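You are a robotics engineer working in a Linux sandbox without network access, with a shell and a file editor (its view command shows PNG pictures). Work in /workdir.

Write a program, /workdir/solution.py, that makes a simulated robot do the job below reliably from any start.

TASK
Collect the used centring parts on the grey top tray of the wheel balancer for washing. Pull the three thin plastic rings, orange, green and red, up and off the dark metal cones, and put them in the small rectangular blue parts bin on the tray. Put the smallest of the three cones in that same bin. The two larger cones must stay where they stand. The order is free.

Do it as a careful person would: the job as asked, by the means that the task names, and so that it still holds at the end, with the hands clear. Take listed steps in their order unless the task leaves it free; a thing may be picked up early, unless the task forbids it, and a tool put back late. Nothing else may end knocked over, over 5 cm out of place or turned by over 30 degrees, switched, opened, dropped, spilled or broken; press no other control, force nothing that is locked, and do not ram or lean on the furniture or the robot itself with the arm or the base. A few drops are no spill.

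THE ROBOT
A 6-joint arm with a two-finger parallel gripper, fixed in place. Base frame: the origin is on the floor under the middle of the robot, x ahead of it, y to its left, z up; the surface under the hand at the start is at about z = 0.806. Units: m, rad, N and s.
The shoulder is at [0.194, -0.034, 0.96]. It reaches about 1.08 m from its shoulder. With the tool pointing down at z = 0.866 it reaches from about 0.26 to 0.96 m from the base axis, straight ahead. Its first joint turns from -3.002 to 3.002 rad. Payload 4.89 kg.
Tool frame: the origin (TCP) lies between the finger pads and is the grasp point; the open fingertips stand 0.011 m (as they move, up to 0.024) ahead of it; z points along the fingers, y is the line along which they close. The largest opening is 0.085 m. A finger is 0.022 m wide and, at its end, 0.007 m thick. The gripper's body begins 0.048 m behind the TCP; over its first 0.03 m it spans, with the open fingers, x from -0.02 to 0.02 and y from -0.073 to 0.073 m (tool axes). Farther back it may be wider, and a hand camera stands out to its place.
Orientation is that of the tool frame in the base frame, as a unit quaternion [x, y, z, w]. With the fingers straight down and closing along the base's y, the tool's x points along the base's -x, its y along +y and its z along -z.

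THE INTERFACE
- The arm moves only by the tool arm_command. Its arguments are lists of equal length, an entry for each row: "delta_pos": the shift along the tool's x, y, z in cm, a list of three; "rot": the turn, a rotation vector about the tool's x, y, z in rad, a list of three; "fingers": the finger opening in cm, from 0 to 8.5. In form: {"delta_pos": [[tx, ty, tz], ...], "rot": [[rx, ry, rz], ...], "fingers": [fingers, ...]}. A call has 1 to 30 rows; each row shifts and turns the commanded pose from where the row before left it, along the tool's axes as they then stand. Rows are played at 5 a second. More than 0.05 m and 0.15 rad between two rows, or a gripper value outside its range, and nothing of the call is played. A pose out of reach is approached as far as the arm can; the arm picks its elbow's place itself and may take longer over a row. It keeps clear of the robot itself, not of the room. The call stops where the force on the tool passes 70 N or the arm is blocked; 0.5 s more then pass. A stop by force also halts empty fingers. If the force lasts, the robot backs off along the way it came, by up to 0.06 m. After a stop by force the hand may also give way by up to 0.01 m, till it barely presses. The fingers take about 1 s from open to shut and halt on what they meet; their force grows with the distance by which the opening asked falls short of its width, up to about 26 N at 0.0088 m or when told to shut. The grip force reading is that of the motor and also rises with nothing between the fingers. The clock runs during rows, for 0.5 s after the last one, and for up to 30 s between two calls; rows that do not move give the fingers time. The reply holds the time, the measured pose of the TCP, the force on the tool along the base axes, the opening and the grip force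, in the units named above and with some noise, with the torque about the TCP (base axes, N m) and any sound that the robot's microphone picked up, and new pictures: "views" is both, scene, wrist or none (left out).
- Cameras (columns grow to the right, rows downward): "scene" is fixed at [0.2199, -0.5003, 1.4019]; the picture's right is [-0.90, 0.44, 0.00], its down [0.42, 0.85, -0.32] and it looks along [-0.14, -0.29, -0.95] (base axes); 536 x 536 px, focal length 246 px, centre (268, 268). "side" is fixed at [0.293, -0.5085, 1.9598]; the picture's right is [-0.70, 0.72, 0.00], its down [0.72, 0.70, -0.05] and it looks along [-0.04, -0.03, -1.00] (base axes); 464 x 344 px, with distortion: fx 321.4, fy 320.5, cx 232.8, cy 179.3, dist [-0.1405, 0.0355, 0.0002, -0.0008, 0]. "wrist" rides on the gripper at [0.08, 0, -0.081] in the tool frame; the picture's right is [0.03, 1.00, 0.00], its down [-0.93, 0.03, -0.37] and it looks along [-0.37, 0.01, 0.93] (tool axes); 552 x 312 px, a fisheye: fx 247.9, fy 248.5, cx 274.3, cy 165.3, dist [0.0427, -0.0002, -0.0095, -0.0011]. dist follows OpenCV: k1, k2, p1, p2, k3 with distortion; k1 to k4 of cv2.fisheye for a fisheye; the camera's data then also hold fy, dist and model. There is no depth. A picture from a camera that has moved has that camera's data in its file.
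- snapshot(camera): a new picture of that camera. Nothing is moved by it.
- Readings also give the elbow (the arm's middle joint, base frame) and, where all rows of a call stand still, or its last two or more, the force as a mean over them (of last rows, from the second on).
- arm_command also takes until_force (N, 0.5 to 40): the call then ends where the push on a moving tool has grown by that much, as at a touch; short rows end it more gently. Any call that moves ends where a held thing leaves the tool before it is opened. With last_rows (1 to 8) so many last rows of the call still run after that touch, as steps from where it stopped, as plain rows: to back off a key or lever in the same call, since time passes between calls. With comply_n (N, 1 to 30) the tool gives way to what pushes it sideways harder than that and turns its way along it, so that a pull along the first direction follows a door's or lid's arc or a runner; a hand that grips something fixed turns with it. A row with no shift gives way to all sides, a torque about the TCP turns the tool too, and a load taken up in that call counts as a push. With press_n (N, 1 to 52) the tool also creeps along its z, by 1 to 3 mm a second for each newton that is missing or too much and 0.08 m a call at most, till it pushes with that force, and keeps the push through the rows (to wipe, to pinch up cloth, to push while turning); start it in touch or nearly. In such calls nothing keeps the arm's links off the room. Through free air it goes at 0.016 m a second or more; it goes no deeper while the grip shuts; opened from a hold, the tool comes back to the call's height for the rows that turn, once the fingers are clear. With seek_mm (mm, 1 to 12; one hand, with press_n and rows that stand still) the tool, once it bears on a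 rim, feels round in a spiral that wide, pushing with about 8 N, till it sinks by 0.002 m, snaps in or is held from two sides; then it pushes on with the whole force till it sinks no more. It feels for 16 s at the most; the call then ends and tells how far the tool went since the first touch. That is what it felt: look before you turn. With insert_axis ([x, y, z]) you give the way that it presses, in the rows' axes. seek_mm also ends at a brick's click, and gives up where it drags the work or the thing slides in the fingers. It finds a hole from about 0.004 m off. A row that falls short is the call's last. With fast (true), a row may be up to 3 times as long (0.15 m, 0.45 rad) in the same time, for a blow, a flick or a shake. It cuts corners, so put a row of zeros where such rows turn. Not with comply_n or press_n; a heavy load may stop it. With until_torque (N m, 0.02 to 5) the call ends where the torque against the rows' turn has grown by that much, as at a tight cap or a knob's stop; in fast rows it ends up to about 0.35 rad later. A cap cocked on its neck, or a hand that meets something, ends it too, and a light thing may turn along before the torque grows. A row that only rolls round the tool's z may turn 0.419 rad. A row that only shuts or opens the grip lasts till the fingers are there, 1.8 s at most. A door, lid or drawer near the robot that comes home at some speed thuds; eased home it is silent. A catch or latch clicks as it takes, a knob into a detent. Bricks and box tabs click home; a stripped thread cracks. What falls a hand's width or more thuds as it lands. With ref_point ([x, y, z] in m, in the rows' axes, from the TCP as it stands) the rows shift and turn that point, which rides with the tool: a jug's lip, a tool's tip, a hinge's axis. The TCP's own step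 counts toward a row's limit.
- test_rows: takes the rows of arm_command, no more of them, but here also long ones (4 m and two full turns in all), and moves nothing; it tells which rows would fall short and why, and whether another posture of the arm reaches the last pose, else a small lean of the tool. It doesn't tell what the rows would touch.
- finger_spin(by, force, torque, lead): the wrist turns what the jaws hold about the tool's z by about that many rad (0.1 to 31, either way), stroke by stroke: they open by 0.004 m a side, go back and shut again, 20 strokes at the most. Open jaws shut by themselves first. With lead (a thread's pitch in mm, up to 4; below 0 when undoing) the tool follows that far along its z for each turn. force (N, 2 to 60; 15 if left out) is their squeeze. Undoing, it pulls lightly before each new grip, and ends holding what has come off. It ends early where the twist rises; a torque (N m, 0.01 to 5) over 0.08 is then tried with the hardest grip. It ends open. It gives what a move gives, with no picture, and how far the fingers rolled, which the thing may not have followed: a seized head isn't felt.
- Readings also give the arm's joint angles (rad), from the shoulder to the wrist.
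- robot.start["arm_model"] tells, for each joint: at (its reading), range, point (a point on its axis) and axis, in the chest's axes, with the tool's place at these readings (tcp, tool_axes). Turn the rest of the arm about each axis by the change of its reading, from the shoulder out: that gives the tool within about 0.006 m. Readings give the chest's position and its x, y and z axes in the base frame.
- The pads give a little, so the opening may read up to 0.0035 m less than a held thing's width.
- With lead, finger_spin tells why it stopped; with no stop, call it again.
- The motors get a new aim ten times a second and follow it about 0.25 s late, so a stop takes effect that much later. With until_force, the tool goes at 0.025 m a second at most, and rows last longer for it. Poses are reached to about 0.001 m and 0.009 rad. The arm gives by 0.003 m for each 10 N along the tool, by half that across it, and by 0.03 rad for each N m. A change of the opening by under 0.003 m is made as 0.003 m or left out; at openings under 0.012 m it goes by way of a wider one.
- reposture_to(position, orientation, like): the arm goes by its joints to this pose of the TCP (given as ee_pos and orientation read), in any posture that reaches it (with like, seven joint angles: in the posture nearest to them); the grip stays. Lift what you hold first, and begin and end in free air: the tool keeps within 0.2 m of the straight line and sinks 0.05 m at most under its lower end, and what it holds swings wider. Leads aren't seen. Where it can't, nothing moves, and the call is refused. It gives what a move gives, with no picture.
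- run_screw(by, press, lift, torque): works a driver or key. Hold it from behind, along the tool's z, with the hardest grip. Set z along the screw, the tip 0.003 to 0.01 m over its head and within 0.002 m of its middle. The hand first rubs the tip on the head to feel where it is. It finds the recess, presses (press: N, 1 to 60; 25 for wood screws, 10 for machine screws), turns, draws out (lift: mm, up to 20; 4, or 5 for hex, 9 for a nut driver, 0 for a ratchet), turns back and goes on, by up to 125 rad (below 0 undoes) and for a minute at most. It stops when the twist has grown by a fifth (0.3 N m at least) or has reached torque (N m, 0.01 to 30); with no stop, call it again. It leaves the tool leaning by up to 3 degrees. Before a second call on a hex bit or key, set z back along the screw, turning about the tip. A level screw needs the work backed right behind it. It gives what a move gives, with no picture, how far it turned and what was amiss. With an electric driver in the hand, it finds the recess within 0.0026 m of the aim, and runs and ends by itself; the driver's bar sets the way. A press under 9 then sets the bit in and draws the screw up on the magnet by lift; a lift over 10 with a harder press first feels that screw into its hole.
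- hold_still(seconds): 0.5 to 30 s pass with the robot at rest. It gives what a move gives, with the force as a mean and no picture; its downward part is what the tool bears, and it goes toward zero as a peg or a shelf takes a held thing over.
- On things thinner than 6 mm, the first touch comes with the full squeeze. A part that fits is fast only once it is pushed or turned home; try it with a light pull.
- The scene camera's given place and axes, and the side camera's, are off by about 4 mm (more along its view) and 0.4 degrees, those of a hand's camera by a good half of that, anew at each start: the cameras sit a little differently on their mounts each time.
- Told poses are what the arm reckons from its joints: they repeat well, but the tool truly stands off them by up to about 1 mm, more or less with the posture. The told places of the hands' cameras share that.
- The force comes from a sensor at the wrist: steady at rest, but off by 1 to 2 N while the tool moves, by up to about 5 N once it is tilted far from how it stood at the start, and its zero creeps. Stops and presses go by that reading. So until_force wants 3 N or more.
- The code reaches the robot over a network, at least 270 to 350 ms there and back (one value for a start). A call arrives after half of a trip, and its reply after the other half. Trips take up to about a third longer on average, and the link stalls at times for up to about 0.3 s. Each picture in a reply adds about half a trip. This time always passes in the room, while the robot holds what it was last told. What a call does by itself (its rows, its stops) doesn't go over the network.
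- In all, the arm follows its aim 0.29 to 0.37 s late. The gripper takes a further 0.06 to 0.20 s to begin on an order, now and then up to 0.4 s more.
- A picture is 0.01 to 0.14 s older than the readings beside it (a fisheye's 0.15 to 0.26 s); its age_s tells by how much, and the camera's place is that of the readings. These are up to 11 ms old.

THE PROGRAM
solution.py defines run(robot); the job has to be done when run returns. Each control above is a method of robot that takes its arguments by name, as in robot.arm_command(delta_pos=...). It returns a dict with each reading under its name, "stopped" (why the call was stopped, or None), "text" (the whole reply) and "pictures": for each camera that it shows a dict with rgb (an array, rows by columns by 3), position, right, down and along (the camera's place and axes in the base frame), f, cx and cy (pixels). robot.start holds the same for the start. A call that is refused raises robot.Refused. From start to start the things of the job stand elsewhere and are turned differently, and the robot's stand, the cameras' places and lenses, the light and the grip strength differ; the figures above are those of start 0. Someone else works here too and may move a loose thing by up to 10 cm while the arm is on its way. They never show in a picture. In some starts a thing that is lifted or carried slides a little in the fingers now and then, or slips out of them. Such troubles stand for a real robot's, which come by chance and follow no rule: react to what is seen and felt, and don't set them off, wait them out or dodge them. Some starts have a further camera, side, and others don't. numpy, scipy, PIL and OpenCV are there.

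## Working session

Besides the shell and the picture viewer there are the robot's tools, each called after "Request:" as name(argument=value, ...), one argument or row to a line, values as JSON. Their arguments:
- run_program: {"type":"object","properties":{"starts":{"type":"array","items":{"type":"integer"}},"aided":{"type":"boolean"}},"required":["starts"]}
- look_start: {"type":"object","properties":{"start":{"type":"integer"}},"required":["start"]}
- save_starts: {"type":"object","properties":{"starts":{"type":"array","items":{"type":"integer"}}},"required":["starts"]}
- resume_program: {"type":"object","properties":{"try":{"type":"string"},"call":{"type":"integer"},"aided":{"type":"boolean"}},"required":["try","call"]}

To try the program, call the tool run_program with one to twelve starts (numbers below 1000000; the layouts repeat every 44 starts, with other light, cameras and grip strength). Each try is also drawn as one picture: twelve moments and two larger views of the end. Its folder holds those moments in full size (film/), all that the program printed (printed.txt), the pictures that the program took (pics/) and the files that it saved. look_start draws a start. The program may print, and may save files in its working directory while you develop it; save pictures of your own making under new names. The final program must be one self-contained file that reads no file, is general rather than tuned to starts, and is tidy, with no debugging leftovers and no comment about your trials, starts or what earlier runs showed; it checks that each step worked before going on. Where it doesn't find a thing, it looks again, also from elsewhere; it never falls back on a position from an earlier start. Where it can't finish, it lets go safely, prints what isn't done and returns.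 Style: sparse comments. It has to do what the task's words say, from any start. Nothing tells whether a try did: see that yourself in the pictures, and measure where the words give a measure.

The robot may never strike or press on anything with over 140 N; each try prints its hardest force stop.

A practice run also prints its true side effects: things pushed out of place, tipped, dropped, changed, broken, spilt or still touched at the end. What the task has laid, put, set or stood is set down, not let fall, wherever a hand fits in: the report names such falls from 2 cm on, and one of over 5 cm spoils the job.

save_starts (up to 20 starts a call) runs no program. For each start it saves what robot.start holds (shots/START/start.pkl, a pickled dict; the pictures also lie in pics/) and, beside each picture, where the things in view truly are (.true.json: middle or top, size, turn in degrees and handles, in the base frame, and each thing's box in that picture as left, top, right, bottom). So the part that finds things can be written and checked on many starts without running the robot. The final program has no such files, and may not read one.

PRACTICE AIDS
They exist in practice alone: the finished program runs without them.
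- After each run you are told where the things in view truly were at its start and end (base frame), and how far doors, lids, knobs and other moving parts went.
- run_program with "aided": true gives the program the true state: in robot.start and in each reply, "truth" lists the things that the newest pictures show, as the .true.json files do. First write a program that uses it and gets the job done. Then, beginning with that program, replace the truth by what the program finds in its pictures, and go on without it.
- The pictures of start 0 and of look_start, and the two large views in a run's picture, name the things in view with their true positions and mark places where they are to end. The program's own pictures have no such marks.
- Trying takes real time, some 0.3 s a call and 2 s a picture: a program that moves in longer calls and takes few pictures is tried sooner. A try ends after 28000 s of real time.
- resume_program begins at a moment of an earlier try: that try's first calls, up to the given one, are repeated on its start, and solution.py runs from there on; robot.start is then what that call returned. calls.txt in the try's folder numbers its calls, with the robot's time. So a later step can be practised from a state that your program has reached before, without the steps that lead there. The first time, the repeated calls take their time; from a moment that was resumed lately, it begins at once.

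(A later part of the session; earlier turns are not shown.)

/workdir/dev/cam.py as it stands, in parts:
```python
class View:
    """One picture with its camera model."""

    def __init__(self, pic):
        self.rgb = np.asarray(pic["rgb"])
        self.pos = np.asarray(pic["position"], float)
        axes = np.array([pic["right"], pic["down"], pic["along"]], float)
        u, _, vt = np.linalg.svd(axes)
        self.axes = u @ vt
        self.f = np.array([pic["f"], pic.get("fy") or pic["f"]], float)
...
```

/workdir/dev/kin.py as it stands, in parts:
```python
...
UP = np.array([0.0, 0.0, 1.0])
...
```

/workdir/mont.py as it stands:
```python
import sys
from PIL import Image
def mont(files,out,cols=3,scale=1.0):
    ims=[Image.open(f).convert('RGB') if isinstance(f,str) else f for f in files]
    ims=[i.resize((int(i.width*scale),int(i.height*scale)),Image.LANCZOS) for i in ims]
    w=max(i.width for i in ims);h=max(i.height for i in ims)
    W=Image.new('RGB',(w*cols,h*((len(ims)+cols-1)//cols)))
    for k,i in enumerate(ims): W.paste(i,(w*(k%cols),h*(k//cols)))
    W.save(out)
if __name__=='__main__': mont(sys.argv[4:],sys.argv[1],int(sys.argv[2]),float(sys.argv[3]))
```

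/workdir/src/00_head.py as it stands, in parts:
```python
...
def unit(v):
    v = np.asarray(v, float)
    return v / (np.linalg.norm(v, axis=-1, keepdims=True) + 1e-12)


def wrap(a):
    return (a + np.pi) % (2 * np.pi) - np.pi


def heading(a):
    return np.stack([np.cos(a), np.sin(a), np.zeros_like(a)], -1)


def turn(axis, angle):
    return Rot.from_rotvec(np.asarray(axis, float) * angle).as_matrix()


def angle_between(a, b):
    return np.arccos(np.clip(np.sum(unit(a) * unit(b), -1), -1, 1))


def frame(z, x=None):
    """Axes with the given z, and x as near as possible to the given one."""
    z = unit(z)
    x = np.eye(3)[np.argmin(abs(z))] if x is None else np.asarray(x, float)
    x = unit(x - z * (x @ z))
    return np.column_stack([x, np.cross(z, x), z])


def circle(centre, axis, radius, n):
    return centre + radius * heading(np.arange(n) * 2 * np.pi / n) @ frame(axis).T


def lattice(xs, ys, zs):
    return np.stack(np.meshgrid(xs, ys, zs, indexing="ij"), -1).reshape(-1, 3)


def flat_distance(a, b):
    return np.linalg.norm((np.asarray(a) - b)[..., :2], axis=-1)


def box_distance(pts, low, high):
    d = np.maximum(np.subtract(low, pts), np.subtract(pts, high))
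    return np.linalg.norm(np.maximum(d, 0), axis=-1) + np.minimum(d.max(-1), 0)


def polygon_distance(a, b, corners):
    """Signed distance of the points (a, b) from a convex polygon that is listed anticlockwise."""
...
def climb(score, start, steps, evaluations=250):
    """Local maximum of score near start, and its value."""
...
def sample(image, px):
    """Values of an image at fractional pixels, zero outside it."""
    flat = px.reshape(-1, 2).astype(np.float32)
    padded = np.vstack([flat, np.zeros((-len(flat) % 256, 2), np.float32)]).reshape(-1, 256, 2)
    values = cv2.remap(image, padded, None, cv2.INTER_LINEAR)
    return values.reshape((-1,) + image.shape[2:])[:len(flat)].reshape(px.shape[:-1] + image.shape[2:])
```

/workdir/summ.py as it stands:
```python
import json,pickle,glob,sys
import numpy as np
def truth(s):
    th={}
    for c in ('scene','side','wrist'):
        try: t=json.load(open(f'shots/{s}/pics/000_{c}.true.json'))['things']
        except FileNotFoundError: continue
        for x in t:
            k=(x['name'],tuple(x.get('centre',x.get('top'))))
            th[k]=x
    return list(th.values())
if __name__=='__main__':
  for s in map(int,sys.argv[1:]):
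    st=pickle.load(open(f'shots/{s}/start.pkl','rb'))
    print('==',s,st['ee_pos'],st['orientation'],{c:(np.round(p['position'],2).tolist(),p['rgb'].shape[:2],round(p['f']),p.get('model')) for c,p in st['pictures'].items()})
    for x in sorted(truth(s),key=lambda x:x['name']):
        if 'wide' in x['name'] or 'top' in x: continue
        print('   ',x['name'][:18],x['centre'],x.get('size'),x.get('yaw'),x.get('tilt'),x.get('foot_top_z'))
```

View /workdir/pics/a.png

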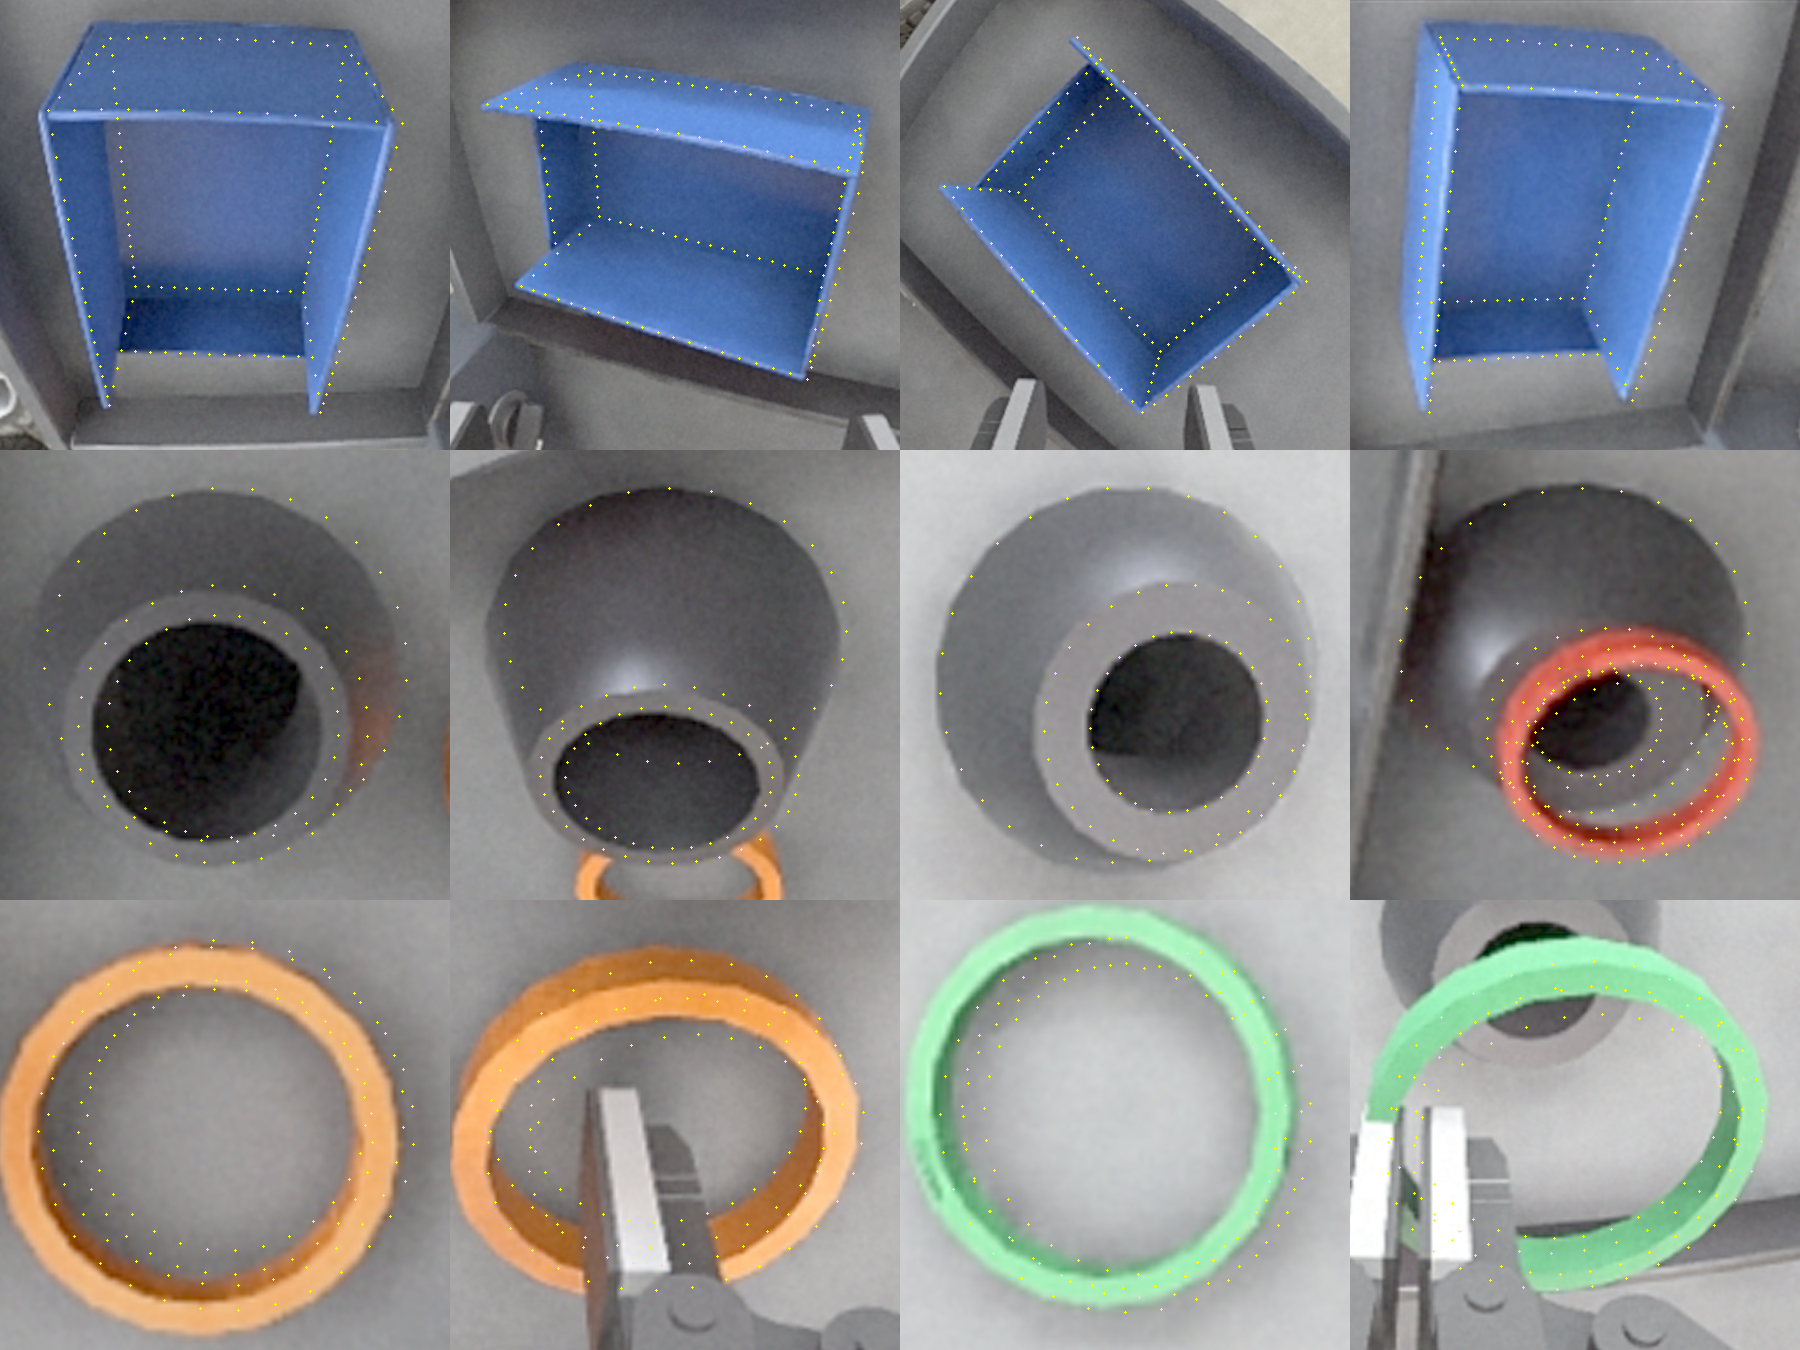

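```bash
cd /workdir; cat > src/10_things.py <<'E'


# ---------------------------------------------------------------- shapes

RING_RADII = {"orange ring": 0.0265, "red ring": 0.0345, "green ring": 0.0325}
RING_WALL = 0.0055
CONE_RADII = {"small cone": (0.04, 0.025), "middle cone": (0.05, 0.03), "large cone": (0.06, 0.035)}
USUAL_SCALE = 0.96
ROUGH_TRAY_HEIGHT = 0.81


@dataclass
class Placed:
    centre: np.ndarray
    yaw: float

    @cached_property
    def axes(self):
        return turn(UP, self.yaw)

    def world(self, pts):
        return np.asarray(pts, float) @ self.axes.T + self.centre

    def local(self, pts):
        return (pts - self.centre) @ self.axes


@dataclass
class Tray(Placed):
    """Its centre lies on the tray's floor; the lanes run along y, with the console at -y."""
    HALF = np.array([0.376, 0.398])
    WALL, RIM = 0.012, 0.04
    DIVIDERS, DIVIDER_HALF, DIVIDER_TOP = (-0.1444, 0.1064), 0.004, 0.035
    LANES = lattice([-0.32, -0.26, -0.2, -0.08, -0.02, 0.04, 0.17, 0.24, 0.31], np.linspace(-0.32, 0.33, 12), [0])
    SCREEN = lattice([-0.14, -0.09, 0.15, 0.2], [-0.43], [0.2, 0.25, 0.37, 0.4])
    CONTROLS = [((0.042, -0.39, 0.06), (0.152, -0.367, 0.1)), ((-0.1, -0.39, 0.03), (-0.036, -0.352, 0.09))]
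    FIXTURES = CONTROLS + [
        ((-0.15, -0.47, 0.0), (0.205, -0.389, 0.13)),      # console
        ((-0.18, -0.52, 0.13), (0.24, -0.42, 0.47)),       # monitor
        ((-0.9, -0.9, -0.1), (-0.27, -0.46, 0.1)),         # hinge of the hood
        ((-0.9, -0.9, 0.1), (-0.39, -0.46, 0.9)),          # hood
        ((-0.44, 0.315, -0.05), (-0.39, 0.365, 0.095))]    # distance arm

    def holds(self, pts, margin=0.0):
        return np.all(abs(self.local(pts)[..., :2]) < self.HALF - margin, -1)

    def wall_distance(self, pts):
        p = self.local(pts)
        across = abs(np.max(abs(p[..., :2]) - self.HALF, -1) - self.WALL / 2) - self.WALL / 2
        lane = np.minimum(*[abs(p[..., 0] - x) for x in self.DIVIDERS]) - self.DIVIDER_HALF
        gaps = [np.stack([across, p[..., 2] - self.RIM], -1), np.stack([lane, p[..., 2] - self.DIVIDER_TOP], -1)]
        return np.minimum(*[box_distance(g, -1, 0) for g in gaps])

    def fixture_distance(self, pts):
        p = self.local(pts)
        low, high = p.min(0) - 0.05, p.max(0) + 0.05
        near = [box_distance(p, *b) for b in self.FIXTURES if np.all(b[0] < high) and np.all(b[1] > low)]
        return np.min(near + [np.full(len(p), 0.05)], 0)


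@dataclass
class Bin(Placed):
    """A tapered open box; its centre lies on the tray, and its low end wall is at -y."""
    scale: float = USUAL_SCALE
    FOOT, MOUTH = np.array([0.0475, 0.0725]), np.array([0.0525, 0.08])
    HEIGHT, LOW_END, WALL, FLOOR = 0.075, 0.042, 0.0028, 0.003
    extent = 0.125

    def corner(self, sx, sy, z):
        half = self.FOOT + (self.MOUTH - self.FOOT) * z / self.HEIGHT
        return self.world(self.scale * np.array([sx * half[0], sy * half[1], z]))

    def faces(self):
        c, top = self.corner, self.HEIGHT
        sides = [[c(s, -1, 0), c(s, 1, 0), c(s, 1, top), c(s, -1, top)] for s in (-1, 1)]
        ends = [[c(-1, s, 0), c(1, s, 0), c(1, s, z), c(-1, s, z)] for s, z in ((1, top), (-1, self.LOW_END))]
        return np.array(sides + ends + [[c(-1, -1, 0), c(1, -1, 0), c(1, 1, 0), c(-1, 1, 0)]])

    def label(self):
        return np.array([self.corner(sx, -1, z) for sx, z in ((-0.6, 0.01), (0.6, 0.01), (0.6, 0.032), (-0.6, 0.032))])

    def holds(self, point):
        p = self.local(point) / self.scale
        return bool(np.all(abs(p[:2]) < self.FOOT) and p[2] < self.HEIGHT)

    def distance(self, pts):
        p = self.local(pts) / self.scale
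        z = p[..., 2]
        out = abs(p[..., :2]) - self.FOOT - (self.MOUTH - self.FOOT) * np.minimum(z / self.HEIGHT, 1)[..., None]
        through = abs(out + self.WALL / 2) - self.WALL / 2
        end_top = np.where(p[..., 1] > 0, self.HEIGHT, self.LOW_END)
        side = np.stack([through[..., 0], out[..., 1], z - self.HEIGHT], -1)
        end = np.stack([out[..., 0], through[..., 1], z - end_top], -1)
        return self.scale * np.minimum(box_distance(side, -1, 0), box_distance(end, -1, 0))


@dataclass
class Part:
    """A ring or a cone: a bored body of revolution whose axis points from its wide end to its narrow end."""
    centre: np.ndarray
    axis: np.ndarray
    wide: float
    narrow: float
    bore: float
    height: float

    @classmethod
    def ring(cls, name, centre, axis, radius):
        outer = radius + RING_WALL / 2
        return cls(centre, unit(axis), outer, outer, outer - RING_WALL, 0.01 * radius / RING_RADII[name])

    @classmethod
    def cone(cls, name, foot, scale=USUAL_SCALE):
        wide, narrow = CONE_RADII[name]
        return cls(foot + UP * 0.0225 * scale, UP, wide * scale, narrow * scale, 0.02 * scale, 0.045 * scale)

    @property
    def is_ring(self):
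        return self.wide == self.narrow

    @property
    def radius(self):
        return (self.narrow + self.bore) / 2

    @property
    def extent(self):
        return np.hypot(self.wide, self.height / 2)

    @property
    def tilt(self):
        return np.arccos(np.clip(abs(self.axis[2]) if self.is_ring else self.axis[2], -1, 1))

    def end(self, sign):
        return self.centre + sign * self.axis * self.height / 2

    @cached_property
    def rims(self):
        return np.vstack([circle(self.end(-1), self.axis, self.wide, 40), circle(self.end(1), self.axis, self.narrow, 40)])

    def moved(self, p, R):
        return replace(self, centre=p + R @ self.centre, axis=R @ self.axis)

    def distance(self, pts, solid=False):
        d = pts - self.centre
        z = d @ self.axis
        rho = np.sqrt(np.maximum(np.sum(d * d, -1) - z * z, 0))
        h, bore = self.height / 2, -self.wide if solid else self.bore
        return polygon_distance(rho, z, [(bore, -h), (self.wide, -h), (self.narrow, h), (bore, h)])


FINGER_HALF_WIDTH = 0.011
MAX_OPENING = 0.085


def tip_lead(opening):
    """How far the fingertips stand ahead of the TCP."""
    return np.sqrt(0.0575 ** 2 - (opening / 2 - 0.0057) ** 2) - 0.033


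@lru_cache(maxsize=None)
def hand_links(opening_mm):
    """Points along the edges of each link of the fingers, in the tool frame."""
    y, tip = opening_mm / 2000, tip_lead(opening_mm / 1000)
    shut = 1 - opening_mm / 85
    knuckle = np.array([0.0306, -0.0835]) + 0.0317 * heading(0.8 * shut - 0.12)[:2]
    outlines = [
        (FINGER_HALF_WIDTH, 0.003, [(y, tip - 0.038), (y, tip), (y + 0.0075, tip), (y + 0.0075, tip - 0.038)]),
        (0.0065, 0.004, [(y + 0.0125, tip - 0.006), (y + 0.0125, tip - 0.038)]),
        (0.0135, 0.004, [(y + 0.003, tip - 0.039), (y + 0.0125, tip - 0.039), (y + 0.027, tip - 0.0445),
                         (y + 0.031, tip - 0.049), knuckle + (0.0055, 0.003), knuckle + (0.004, -0.006)]),
        (0.018, 0.005, [(y + 0.0135, tip - 0.05), (0.02, -0.08)])]
    links = []
    for (half, gap, corners), side in product(outlines, (-1, 1)):
        corners = np.array(corners)
        line = np.vstack([np.linspace(a, b, 2 + int(np.linalg.norm(b - a) / gap)) for a, b in zip(corners, corners[1:])])
        pts = [(x, side * a, b) for x in (-half, half) for a, b in line]
        links.append(np.array(pts + [(x, side * a, b) for x in (-half / 2, 0, half / 2) for a, b in corners]))
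    return links


@lru_cache(maxsize=None)
def hand_points_mm(opening_mm):
    palm = lattice([-0.015, 0.015], np.linspace(-0.02, 0.02, 5), [-0.049])
    camera = lattice([0.062, 0.074, 0.087, 0.1], [-0.014, 0, 0.014], [-0.08, -0.112])
    body = [circle(np.array([0, 0, z]), UP, 0.04, 16) for z in (-0.098, -0.13, -0.16)]
    return np.vstack(hand_links(opening_mm) + [palm, camera] + body)


def hand_points(opening):
    return hand_points_mm(round(1000 * opening))
E
cat > src/20_vision.py <<'E'


# ---------------------------------------------------------------- vision

class View:
    """One picture with its camera model."""

    def __init__(self, reply, camera):
        pic = reply["pictures"][camera]
        self.rgb = np.asarray(pic["rgb"], np.float32)
        self.grey = cv2.GaussianBlur(np.log(self.rgb.mean(2) + 15), (0, 0), 0.7)
        u, _, vt = np.linalg.svd(np.array([pic["right"], pic["down"], pic["along"]], float))
        self.told = (np.asarray(pic["position"], float), u @ vt)
        self.pos, self.axes = self.told
        self.f = np.array([pic["f"], pic.get("fy") or pic["f"]], float)
        self.c = np.array([pic["cx"], pic["cy"]], float) - 0.5
        self.fisheye = pic.get("model") == "fisheye"
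        self.dist = np.zeros(5) if pic.get("dist") is None else np.asarray(pic["dist"], float)
        self.on_hand = camera == "wrist"
        free = np.ones(self.grey.shape, np.uint8)
        if self.on_hand:
            self._blank_hand(free, reply)
        self.free = cv2.erode(free, np.ones((7, 7)), borderValue=0).astype(np.float32)

    def _blank_hand(self, free, reply):
        _, patches = cv2.connectedComponents((self.grey < np.log(27)).astype(np.uint8))
        for corner in {patches[0, 0], patches[0, -1], patches[-1, 0], patches[-1, -1]} - {0}:
            free[patches == corner] = 0
        R = Rot.from_quat(reply["orientation"]).as_matrix()
        for link in hand_links(round(1000 * reply["width"])):
            hull = cv2.convexHull(self.project(link @ R.T + reply["ee_pos"]).astype(np.int32))
            cv2.fillPoly(free, [hull], 0)
            cv2.polylines(free, [hull], True, 0, 9)

    def correct(self, mount):
        """Applies a shift and a turn of the camera, given in its own axes."""
        pos, axes = self.told
        self.pos, self.axes = pos + mount[:3] @ axes, turn(mount[3:], 1) @ axes

    def _distort(self, xy):
        k1, k2, p1, p2, k3 = self.dist
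        x, y = xy[..., 0], xy[..., 1]
        s = np.minimum(x * x + y * y, 4.0)
        skew = np.stack([2 * p1 * x * y + p2 * (s + 2 * x * x), 2 * p2 * x * y + p1 * (s + 2 * y * y)], -1)
        return xy * (1 + s * (k1 + s * (k2 + s * k3)))[..., None] + skew

    def _bend(self, theta):
        k, s = self.dist, np.minimum(theta * theta, 2.0)
        return 1 + s * (k[0] + s * (k[1] + s * (k[2] + s * k[3])))

    def project(self, pts):
        c = (pts - self.pos) @ self.axes.T
        if not self.fisheye:
            return self._distort(c[..., :2] / np.maximum(c[..., 2:], 0.02)) * self.f + self.c
        r = np.hypot(c[..., 0], c[..., 1]) + 1e-12
        theta = np.arctan2(r, c[..., 2])
        return c[..., :2] * (theta * self._bend(theta) / r)[..., None] * self.f + self.c

    def bearings(self, px):
        """Unit rays through pixels, in the camera's axes."""
        xy = (px - self.c) / self.f
        if self.fisheye:
            theta = r = np.linalg.norm(xy, axis=-1, keepdims=True) + 1e-12
            for _ in range(8):
                theta = r / self._bend(theta)
            return np.hstack([xy * np.sin(theta) / r, np.cos(theta)])
        plain = xy
        for _ in range(12):
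            plain = plain + xy - self._distort(plain)
        return unit(np.hstack([plain, np.ones((len(xy), 1))]))

    def sees(self, pts):
        return sample(self.free, self.project(pts)) > 0.5

    def pixels_per_metre(self, point):
        px = self.project(circle(point, point - self.pos, 0.01, 4))
        return np.linalg.norm(px[:2] - px[2:], axis=1).mean() / 0.02

    def outline(self, corners, pieces=4):
        """Pixels along a closed polygon in space."""
        corners = np.asarray(corners)
        steps = np.arange(pieces)[:, None] / pieces
        pts = corners[..., None, :] + steps * (np.roll(corners, -1, -2) - corners)[..., None, :]
        return self.project(pts.reshape(corners.shape[:-2] + (-1, 3)))

    def read_colours(self, tray):
        """Hue and colourfulness of what lies on the tray, with the tray's own grey as white."""
        lanes = tray.world(Tray.LANES)
        greys = sample(self.rgb, self.project(lanes))[self.sees(lanes)] + 1
        cast = np.median(greys / greys.mean(1, keepdims=True), 0) if len(greys) > 8 else np.ones(3, np.float32)
        rgb = cv2.GaussianBlur(self.rgb, (0, 0), 0.5) / np.clip(cast, 0.85, 1.15)
        self.hue = (cv2.cvtColor(rgb, cv2.COLOR_RGB2HSV)[..., 0] + 60) % 360 - 60
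        self.colour = (rgb.max(2) - rgb.min(2)) / (rgb.max(2) + 30)
        self.on_tray = np.zeros_like(self.free)
        x, y = Tray.HALF + Tray.WALL
        rim = tray.world([(-x, -y, 0.03), (x, -y, 0.03), (x, y, 0.03), (-x, y, 0.03)])
        cv2.fillPoly(self.on_tray, [self.outline(rim, 40).astype(np.int32)], 1)
        for low, high in Tray.CONTROLS:
            hull = cv2.convexHull(self.project(tray.world(lattice(*zip(low, high)))).astype(np.int32))
            cv2.fillPoly(self.on_tray, [hull], 0)
        self.plain = self.free * (cv2.dilate(self.colour, np.ones((3, 3))) < 0.22)

    def tint(self, hues, on_tray=True):
        """Colourfulness of the pixels within a range of hues."""
        return self.colour * ((self.hue > hues[0]) & (self.hue <= hues[1])) * (self.on_tray if on_tray else 1)

    def edges(self, px, normals, reach=1.2):
        """Softly limited rise of the brightness along normals; zero where the picture cannot tell."""
        rise = sample(self.grey, px + reach * normals) - sample(self.grey, px - reach * normals)
        return np.tanh(rise / 0.2) * sample(self.plain, px)


def curve_normals(px):
    along = unit(np.gradient(px, axis=-2))
    return np.stack([along[..., 1], -along[..., 0]], -1)


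def tray_likeness(tray, view):
    """How well the lit screen and the even grey lanes agree with a pose of the tray."""
    screen, lanes = tray.world(Tray.SCREEN), tray.world(Tray.LANES)
    rgb = sample(view.rgb, view.project(screen))[view.sees(screen)]
    lit = np.where((rgb[:, 2] > 150) & (rgb[:, 2] > rgb[:, 0] + 10), 1, -1).sum() / (len(rgb) + 2)
    logs = np.log(sample(view.rgb, view.project(lanes))[view.sees(lanes)] + 10)
    if len(logs) < 10:
        return 0.0
    off = logs - np.median(logs, 0)
    shade = off.mean(1, keepdims=True)
    return 0.5 * lit + np.mean((abs(shade[:, 0]) < 0.25) & (abs(off - shade).max(1) < 0.04))


def find_tray(views):
    """The tray, by matching its walls and dividers on the pictures laid flat; None if nothing resembles it."""
    cell = 0.01
    xs, ys = np.arange(-0.9, 1.7, cell / 2), np.arange(-1.7, 1.7, cell / 2)
    level = np.dstack([*np.meshgrid(xs, ys), np.full((len(ys), len(xs)), ROUGH_TRAY_HEIGHT + 0.03)])
    field = 0
    for view in views:
        px = view.project(level)
        grey = sample(view.grey, px)
        gx, gy = cv2.Sobel(grey, cv2.CV_32F, 1, 0) / 8, cv2.Sobel(grey, cv2.CV_32F, 0, 1) / 8
        power = gx * gx + gy * gy
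        lines = np.dstack([gx * gx - gy * gy, 2 * gx * gy, -power]) / (power + 0.025 ** 2)[..., None]
        lines[..., 2] += 0.3
        field = field + cv2.GaussianBlur(lines * sample(view.free, px)[..., None], (0, 0), 1.5)[::2, ::2]

    u, v = np.meshgrid(np.arange(-60, 61) * cell, np.arange(-60, 61) * cell)
    half_x, half_y = Tray.HALF
    guesses = []
    for yaw in np.radians(np.arange(0, 360, 2.5)):
        x, y = np.cos(yaw) * u + np.sin(yaw) * v, np.cos(yaw) * v - np.sin(yaw) * u
        off_line = np.min([abs(x - k) for k in (-half_x, half_x) + Tray.DIVIDERS], 0)
        ridges = (np.exp(-(off_line / 0.012) ** 2) * (abs(y) < half_y)
                  - np.exp(-((abs(y) - half_y) / 0.012) ** 2) * (abs(x) < half_x))
        bare = (abs(x) < half_x) & (abs(y) < half_y - 0.025) & (off_line > 0.028)
        template = np.dstack([ridges * np.cos(2 * yaw), ridges * np.sin(2 * yaw), 0.15 * bare]).astype(np.float32)
        match = cv2.matchTemplate(field, template, cv2.TM_CCORR)
        for _ in range(3):
            j, i = np.unravel_index(match.argmax(), match.shape)
            guesses.append((match[j, i], Tray(np.array([xs[2 * i + 120], ys[2 * j + 120], ROUGH_TRAY_HEIGHT]), yaw)))
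            match[max(j - 8, 0):j + 9, max(i - 8, 0):i + 9] = 0
    top = max(m for m, _ in guesses)
    ranked = [(m / top + np.mean([tray_likeness(t, v) for v in views]), t) for m, t in guesses if m > 0.55 * top]
    score, tray = max(ranked, key=lambda r: r[0], default=(0, None))
    return fit_tray(tray, views) if score > 1.4 else None


def fit_tray(tray, views, wide=True):
    """Refines the tray's pose on the edges of its walls and dividers."""
    (x, y), d = Tray.HALF, Tray.DIVIDER_HALF
    lines = []
    for s in (-1, 1):
        for out, z, facing in ((Tray.WALL, Tray.RIM, 0), (0, Tray.RIM, 0), (0, 0, -s)):
            lines += [((s * (x + out), -y, z), (s * (x + out), y, z), (facing, 0, 0)),
                      ((-x, s * (y + out), z), (x, s * (y + out), z), (0, facing, 0))]
        for k, (z, facing) in product(Tray.DIVIDERS, ((Tray.DIVIDER_TOP, 0), (0, s))):
            lines.append(((k + s * d, -y, z), (k + s * d, y, z), (facing, 0, 0)))
    sets = []
    for view in views:
        eye = tray.local(view.pos)
        pts = np.array([np.linspace(a, b, 40) for a, b, facing in lines if (eye - a) @ facing >= 0])
        keep = view.sees(tray.world(pts)) & (angle_between(eye - pts, UP) < 1.1)
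        if keep.any():
            sets.append((view, pts[keep], curve_normals(view.project(tray.world(pts)))[keep]))

    def shifted(q):
        return Tray(tray.world([q[0], q[1], 0]), tray.yaw + q[2])

    def score(q):
        moved = shifted(q)
        return sum(abs(view.edges(view.project(moved.world(pts)), normals)).sum() for view, pts, normals in sets)

    best = np.zeros(3)
    if wide:
        shifts, turns = np.linspace(-0.024, 0.024, 17), np.linspace(-0.035, 0.035, 11)
        best = max(lattice(shifts, [0], turns), key=score)
        best = max(lattice(best[:1], 1.5 * np.linspace(-0.024, 0.024, 33), best[2:]), key=score)
    return shifted(climb(score, best, [0.002, 0.002, 0.004], 80)[0])


def tray_map(tray, z, cell):
    """A grid of points over the tray, rows by columns by 3."""
    xs, ys = [np.arange(-h, h, cell) for h in Tray.HALF]
    return tray.world(lattice(xs, ys, [z])).reshape(len(xs), len(ys), 3)


def peaks(values, grid, count, apart):
    values, found = values.copy(), []
    for _ in range(count):
        at = np.unravel_index(values.argmax(), values.shape)
        found.append((grid[at], values[at]))
        values[flat_distance(grid, grid[at]) < apart] = -np.inf
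    return found


def colour_spots(views, tray, hues, size, least_area, count=1):
    """Middles of the largest patches of a colour on the tray."""
    cell = 0.003
    grid = tray_map(tray, 0.03, cell)
    cover = np.max([sample(v.tint(hues), v.project(grid)) > 0.12 for v in views], 0).astype(np.float32)
    area = cv2.GaussianBlur(cover, (0, 0), size / cell, borderType=cv2.BORDER_CONSTANT) * 2 * np.pi * size ** 2
    return [p for p, a in peaks(area, grid, count, 2.5 * size) if a > least_area]


def ring_pixels(view, hues, near, within, on_tray=True):
    """Rays to the pixels of a ring's colour around a point, in the camera's axes, and the mask they come from."""
    tint = view.tint(hues, on_tray)
    window = np.zeros_like(tint)
    cv2.fillPoly(window, [view.project(circle(near, near - view.pos, within, 24)).astype(np.int32)], 1)
    tint = tint * window
    strong = tint[tint > 0.11]
    if len(strong) < 8:
        return np.zeros((0, 3)), window * 0
    mask = tint > max(0.11, 0.6 * np.percentile(strong, 90))
    px = np.argwhere(mask)[:, ::-1].astype(float)
    return view.bearings(px[np.random.default_rng(0).permutation(len(px))[:400]]), mask.astype(np.float32)


def circle_misses(view, bearings, centre, axis, radius, n=32):
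    """By how much each ray passes a circle."""
    rays = bearings @ view.axes
    side = unit(np.cross(rays, view.axes[1]))
    pts = centre - view.pos + radius * (1 + (np.pi / n) ** 2 / 3) * \
        heading(np.linspace(0, 2 * np.pi, n + 1)) @ frame(axis, (0.8, 0.5, 0.33)).T
    a, b = side @ pts.T, np.cross(rays, side) @ pts.T
    da, db, a, b = np.diff(a), np.diff(b), a[:, :-1], b[:, :-1]
    t = np.clip(-(a * da + b * db) / (da * da + db * db + 1e-15), 0, 1)
    gaps = (a + t * da) ** 2 + (b + t * db) ** 2
    at = (np.arange(len(rays)), gaps.argmin(1))
    return np.sqrt(gaps[at]) * np.sign(a[at] * db[at] - b[at] * da[at])


def tipped(axis, lean):
    return unit(frame(axis) @ turn([lean[0], lean[1], 0], 1) @ UP)


def ring_agreement(ring, view, hues, on_tray=True):
    """The share of the ring that shows its colour in a picture, and the share of that colour that it explains."""
    bearings, mask = ring_pixels(view, hues, ring.centre, ring.wide + 0.015, on_tray)
    pts = circle(ring.centre, ring.axis, ring.radius, 60)
    seen = view.sees(pts)
    if seen.sum() < 12 or not len(bearings):
        return 0.0, 0.0
    slack = 0.0065 + 1 / view.pixels_per_metre(ring.centre)
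    misses = circle_misses(view, bearings, ring.centre, ring.axis, ring.radius)
    return np.mean(sample(mask, view.project(pts))[seen] > 0.3), np.mean(abs(misses) < slack)


def fit_ring(name, guess, views, hues, any_way=False, on_tray=True, within=0.065, trust=(0.05, 5.0, 0.003)):
    """The ring that lies closest to the rays of its colour. trust: likely errors of the guess's place, axis, radius."""
    sets = [(v, ring_pixels(v, hues, guess.centre, within, on_tray)[0]) for v in views]
    sets = [(v, rays) for v, rays in sets if len(rays) >= 8]
    if not sets:
        return None
    spread = np.repeat(trust, (3, 2, 1))

    def solve(axis, start, count):
        def residuals(q):
            pose = (guess.centre + q[:3], tipped(axis, q[3:5]), guess.radius + q[5])
            misses = np.hstack([circle_misses(v, rays[:count], *pose) for v, rays in sets]) / 0.005
            return np.hstack([np.sign(misses) * np.sqrt(np.log1p(misses ** 2) * 100 / len(misses)), q / spread])
        return least_squares(residuals, start, x_scale=[1, 1, 1, 30, 30, 1], max_nfev=15, xtol=1e-3, ftol=1e-4), axis

    axes = [guess.axis] + (list(unit(heading(np.arange(6) * np.pi / 3) + 0.6 * UP)) if any_way else [])
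    best, axis = min((solve(a, np.zeros(6), 70) for a in axes), key=lambda s: s[0].cost)
    q = solve(axis, best.x, 400)[0].x
    axis = tipped(axis, q[3:5])
    return Part.ring(name, guess.centre + q[:3], axis * np.sign(axis[2] + 1e-9), guess.radius + q[5])


def fit_mount(ring, views, hues, rest_height):
    """How the hand's camera is off its told place, from views of a ring whose lowest point has a known height."""
    sets = [(v, ring_pixels(v, hues, ring.centre, ring.wide + 0.02)[0]) for v in views]

    def residuals(q):
        moved = replace(ring, centre=ring.centre + q[:3], axis=tipped(ring.axis, q[3:5]))
        misses = []
        for view, rays in sets:
            view.correct(q[6:])
            misses.append(circle_misses(view, rays, moved.centre, moved.axis, ring.radius + q[5]) / 0.005)
        misses = np.hstack(misses)
        sag = ring.wide * np.sin(ring.tilt) * (ring.tilt > 0.1) + ring.height / 2 * np.cos(ring.tilt)
        return np.hstack([np.sign(misses) * np.sqrt(np.log1p(misses ** 2) * 1000 / len(misses)),
                          (moved.centre[2] - sag - rest_height) / 0.001,
                          q[6:] / [0.0025, 0.0025, 0.004, 0.004, 0.004, 0.004]])

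    scale = [1, 1, 1, 30, 30, 1, 1, 1, 1, 4, 4, 4]
    return least_squares(residuals, np.zeros(12), x_scale=scale, max_nfev=12, xtol=1e-3, ftol=1e-5).x[6:]


def cone_contours(cone, view):
    """Pixels and outward normals along the cone's outline, its bore and the edge of the end that faces the camera."""
    hull = cv2.convexHull(view.project(cone.rims).astype(np.float32))[:, 0]
    hull = np.vstack([hull, hull[:1]])
    run = np.hstack([0, np.cumsum(np.linalg.norm(np.diff(hull, axis=0), axis=1))])
    at = np.linspace(0, run[-1], 48, endpoint=False)
    sign = 1 if (view.pos - cone.centre) @ cone.axis > 0 else -1
    curves = [np.column_stack([np.interp(at, run, hull[:, k]) for k in (0, 1)])]
    curves += [view.project(circle(cone.end(sign), cone.axis, r, 48))
               for r in (cone.bore, cone.narrow if sign > 0 else cone.wide)]
    px = np.array(curves)
    normals = curve_normals(px)
    outward = np.sign(np.sum(normals * (px - px.mean(1, keepdims=True)), -1, keepdims=True))
    facing = np.clip(4 * sign * unit(view.pos - cone.end(sign)) @ cone.axis, 0, 1)
    return px, normals * outward, facing


def cone_score(cone, views, shifts=np.zeros((1, 3)), reach=1.2):
    """How well a dark body with a darker bore shows at the cone's place, for each shift of it."""
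    total = 0
    for view in views:
        px, normals, facing = cone_contours(cone, view)
        offsets = view.project(cone.centre + shifts) - view.project(cone.centre)
        rise = view.edges(px + offsets[:, None, None], normals, reach)
        total = total + 0.5 * rise[:, 0].mean(1) + facing * (0.35 * rise[:, 1] + 0.15 * abs(rise[:, 2])).mean(1)
    return total / len(views)


def fit_upright_cone(names, foot, views, scale=USUAL_SCALE, span=0.016):
    """Of the named cones, the one that best fits near a point of the floor: its score, name and shape."""
    shifts = lattice(*[np.arange(-span, span + 0.001, 0.002)] * 2, [0])
    fits = []
    for name in names:
        def build(q):
            return Part.cone(name, foot + [q[0], q[1], 0], q[2])

        shift = shifts[cone_score(Part.cone(name, foot, scale), views, shifts, 2.0).argmax()]
        q, score = climb(lambda q: cone_score(build(q), views)[0] - 6 * (q[2] - scale) ** 2,
                         [shift[0], shift[1], scale], [0.0015, 0.0015, 0.025], 70)
        fits.append((score, name, build(q)))
    return max(fits, key=lambda f: f[0])


def dark_spots(views, tray, z, size, count, near=None, within=np.inf):
    """Places on the tray that are darker than their surroundings at the given height."""
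    cell = 0.004
    grid = tray_map(tray, z, cell)
    total, seen_by = 0, 0
    for view in views:
        px = view.project(grid)
        weight = sample(view.plain * view.on_tray, px) * (angle_between(view.pos - grid, UP) < 1.25)
        grey = sample(view.grey, px) * weight
        blur = [[cv2.GaussianBlur(m, (0, 0), s / cell) for m in (grey, weight)] for s in (size, 0.05)]
        (inner, inner_weight), (outer, outer_weight) = blur
        seen = inner_weight > 0.35
        total = total + seen * (outer / (outer_weight + 1e-6) - inner / (inner_weight + 1e-6))
        seen_by = seen_by + seen
    dark = total / (seen_by + 0.3) * (tray.wall_distance(grid - (z - 0.02) * UP) > 0.012)
    if near is not None:
        dark = dark * (flat_distance(grid, near) < within)
    return [p - z * UP for p, depth in peaks(dark, grid, count, 0.06) if depth > 0.17]


def find_cones(views, tray, near=None, within=np.inf):
    """The upright cones that show in the views, by name."""
    found = {}
    for foot in dark_spots(views, tray, 0.043, 0.008, 3 if near is not None else 6, near, within):
        seeing = [v for v in views if v.sees(foot + 0.04 * UP)]
        if seeing:
            score, name, cone = fit_upright_cone(CONE_RADII, foot, seeing)
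            if score > found.get(name, (0.2,))[0]:
                found[name] = (score, cone)
    return found


class BinSight:
    """Compares poses of the bin with the blue of one picture."""

    def __init__(self, view, hues, near):
        self.view = view
        px = view.project(circle(near + 0.035 * UP, near - view.pos, 0.16, 24))
        self.low = np.maximum(px.min(0), 0).astype(int)
        high = np.maximum(px.max(0), self.low + 1).astype(int)
        crop = np.s_[self.low[1]:high[1], self.low[0]:high[0]]
        blue = np.clip((view.tint(hues, on_tray=False) - 0.15) / 0.2, 0, 1)
        self.evidence = (blue - (1 - blue) * view.free * ((view.colour < 0.2) | (blue > 0)))[crop].astype(np.float32)

    def draw(self, tub):
        mask = np.zeros((2 * self.evidence.shape[0], 2 * self.evidence.shape[1]), np.uint8)
        shapes = [(face, 255) for face in self.view.outline(tub.faces())]
        if tub.local(self.view.pos)[1] < -0.075 - 0.1 * tub.local(self.view.pos)[2]:
            shapes.append((self.view.outline(tub.label()), 0))
        for px, value in shapes:
            cv2.fillPoly(mask, [np.round((px - self.low + 0.25) * 16).astype(np.int32)], value, shift=3)
        return cv2.resize(mask, self.evidence.shape[::-1], interpolation=cv2.INTER_AREA).astype(np.float32) / 255

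    def match(self, tub):
        return float(self.draw(tub).ravel() @ self.evidence.ravel())


def fit_bin(guess, views, hues, any_way=False, sized=False):
    """The bin whose outline covers the blue of the views best, and how well, up to 1."""
    sights = [BinSight(v, hues, guess.centre) for v in views]
    sights = [(s, np.maximum(s.evidence, 0).sum()) for s in sights if s.evidence.size]
    sights = [(s, blue) for s, blue in sights if blue > 40]
    if not sights:
        return guess, 0.0

    def build(q):
        return Bin(guess.centre + [q[0], q[1], 0], q[2], guess.scale if sized else np.clip(q[3], 0.85, 1.1))

    def score(q):
        tub = build(q)
        return np.mean([s.match(tub) / blue for s, blue in sights])

    starts = [(0, 0, guess.yaw, guess.scale)]
    if any_way:
        turns = sorted([(0, 0, yaw, guess.scale) for yaw in np.arange(12) * np.pi / 12], key=score)[-2:]
        starts = [np.add(q, (0, 0, flip, 0)) for q in turns for flip in (0, np.pi)]
    count = 3 if sized else 4
    rough = max((climb(score, q[:count], [0.008, 0.008, 0.12, 0.03][:count], 60) for q in starts), key=lambda r: r[1])
    q, best = climb(score, rough[0], [0.002, 0.002, 0.03, 0.01][:count], 100)
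    return build(q), best
E
cat > load.py <<'E'
import glob,os,sys,pickle,json,time
os.chdir('/workdir')
from summ import truth
from mont import mont
from PIL import Image
for f in sorted(glob.glob('/workdir/src/*.py')): exec(compile(open(f).read(),f,'exec'))
np.set_printoptions(precision=4,suppress=True,linewidth=200)
def st(s): return pickle.load(open(f'/workdir/shots/{s}/start.pkl','rb'))
def gam(im,g=0.6): return (255*(np.clip(im,0,255)/255.)**g).astype(np.uint8)
def named(T):
    T=[x for x in T if 'top' not in x]; o={}
    for n,x in zip(('orange ring','green ring','red ring'),sorted([x for x in T if x['name']=='hub ring'],key=lambda x:x['size'][0])): o[n]=x
    for x in T:
        for k,n in (('eighty','small cone'),('hundred mill','middle cone'),('twenty','large cone'),('bin','bin')):
            if k in x['name']: o[n]=x
    return o
HUES={'orange ring':(11.5,50),'red ring':(-25,11.5),'green ring':(90,170),'bin':(200,245)}
E
cat > t_coarse.py <<'E'
from load import *
cams=sys.argv[1].split(',')
for s in map(int,sys.argv[2:]):
    S=st(s); T=named(truth(s)); t0=time.time()
    V=[View(S,c) for c in cams]
    tray=find_tray([v for v in V if not v.on_hand]); t1=time.time()
    if tray is None: print(s,'NO TRAY'); continue
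    for v in V: v.read_colours(tray)
    o=f'{s:2d} '
    for n in RING_RADII:
        sp=colour_spots(V,tray,HUES[n],0.03,1e-4)
        if not sp: o+=f'{n[:3]} MISSING '; continue
        r=fit_ring(n,Part.ring(n,sp[0],UP,RING_RADII[n]),V,HUES[n],any_way=True,trust=(0.02,5,0.002))
        o+=f"{n[:3]} {1e3*flat_distance(sp[0],T[n]['centre']):3.0f} {1e3*np.linalg.norm(r.centre-T[n]['centre']):3.0f} " if r else 'nofit '
    t2=time.time(); C=find_cones(V,tray); t3=time.time()
    for n in CONE_RADII: o+=f"| {n[:3]} {C[n][0]:.2f} {1e3*flat_distance(C[n][1].centre,T[n]['centre']):3.0f} " if n in C else f'| {n[:3]} MISSING  '
    sp=colour_spots(V,tray,HUES['bin'],0.05,2e-3)
    if sp:
        b,sc=fit_bin(Bin(sp[0]-0.03*UP,0),V,HUES['bin'],any_way=True)
        o+=f"| bin {sc:.2f} {1e3*flat_distance(b.centre,T['bin']['centre']):3.0f} {np.degrees(wrap(b.yaw-np.radians(T['bin']['yaw']))):4.0f} {b.scale/T['bin']['size'][1]*0.16:.2f}"
    print(o,f'  t {t1-t0:.1f} {t2-t1:.1f} {t3-t2:.1f} {time.time()-t3:.1f}')
E
(python3 t_coarse.py scene $(seq 0 19) > o1.txt 2>&1 & python3 t_coarse.py scene $(seq 40 59) > o2.txt 2>&1; wait); cat o1.txt o2.txt
```

```text
Traceback (most recent call last):
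  File "/workdir/t_coarse.py", line 6, in <module>
    tray=find_tray([v for v in V if not v.on_hand]); t1=time.time()
  File "/workdir/src/20_vision.py", line 164, in find_tray
    return fit_tray(tray, views) if score > 1.4 else None
           ~~~~~~~~^^^^^^^^^^^^^
  File "/workdir/src/20_vision.py", line 195, in fit_tray
    best = max(lattice(shifts, [0], turns), key=score)
  File "/workdir/src/20_vision.py", line 190, in score
    return sum(abs(view.edges(view.project(moved.world(pts)), normals)).sum() for view, pts, normals in sets)
  File "/workdir/src/20_vision.py", line 190, in <genexpr>
    return sum(abs(view.edges(view.project(moved.world(pts)), normals)).sum() for view, pts, normals in sets)
                   ~~~~~~~~~~^^^^^^^^^^^^^^^^^^^^^^^^^^^^^^^^^^^^^^^^^
  File "/workdir/src/20_vision.py", line 110, in edges
    return np.tanh(rise / 0.2) * sample(self.plain, px)
                                        ^^^^^^^^^^
AttributeError: 'View' object has no attribute 'plain'
Traceback (most recent call last):
  File "/workdir/t_coarse.py", line 6, in <module>
    tray=find_tray([v for v in V if not v.on_hand]); t1=time.time()
  File "/workdir/src/20_vision.py", line 164, in find_tray
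    return fit_tray(tray, views) if score > 1.4 else None
           ~~~~~~~~^^^^^^^^^^^^^
  File "/workdir/src/20_vision.py", line 195, in fit_tray
    best = max(lattice(shifts, [0], turns), key=score)
  File "/workdir/src/20_vision.py", line 190, in score
    return sum(abs(view.edges(view.project(moved.world(pts)), normals)).sum() for view, pts, normals in sets)
  File "/workdir/src/20_vision.py", line 190, in <genexpr>
    return sum(abs(view.edges(view.project(moved.world(pts)), normals)).sum() for view, pts, normals in sets)
                   ~~~~~~~~~~^^^^^^^^^^^^^^^^^^^^^^^^^^^^^^^^^^^^^^^^^
  File "/workdir/src/20_vision.py", line 110, in edges
    return np.tanh(rise / 0.2) * sample(self.plain, px)
                                        ^^^^^^^^^^
AttributeError: 'View' object has no attribute 'plain'
```

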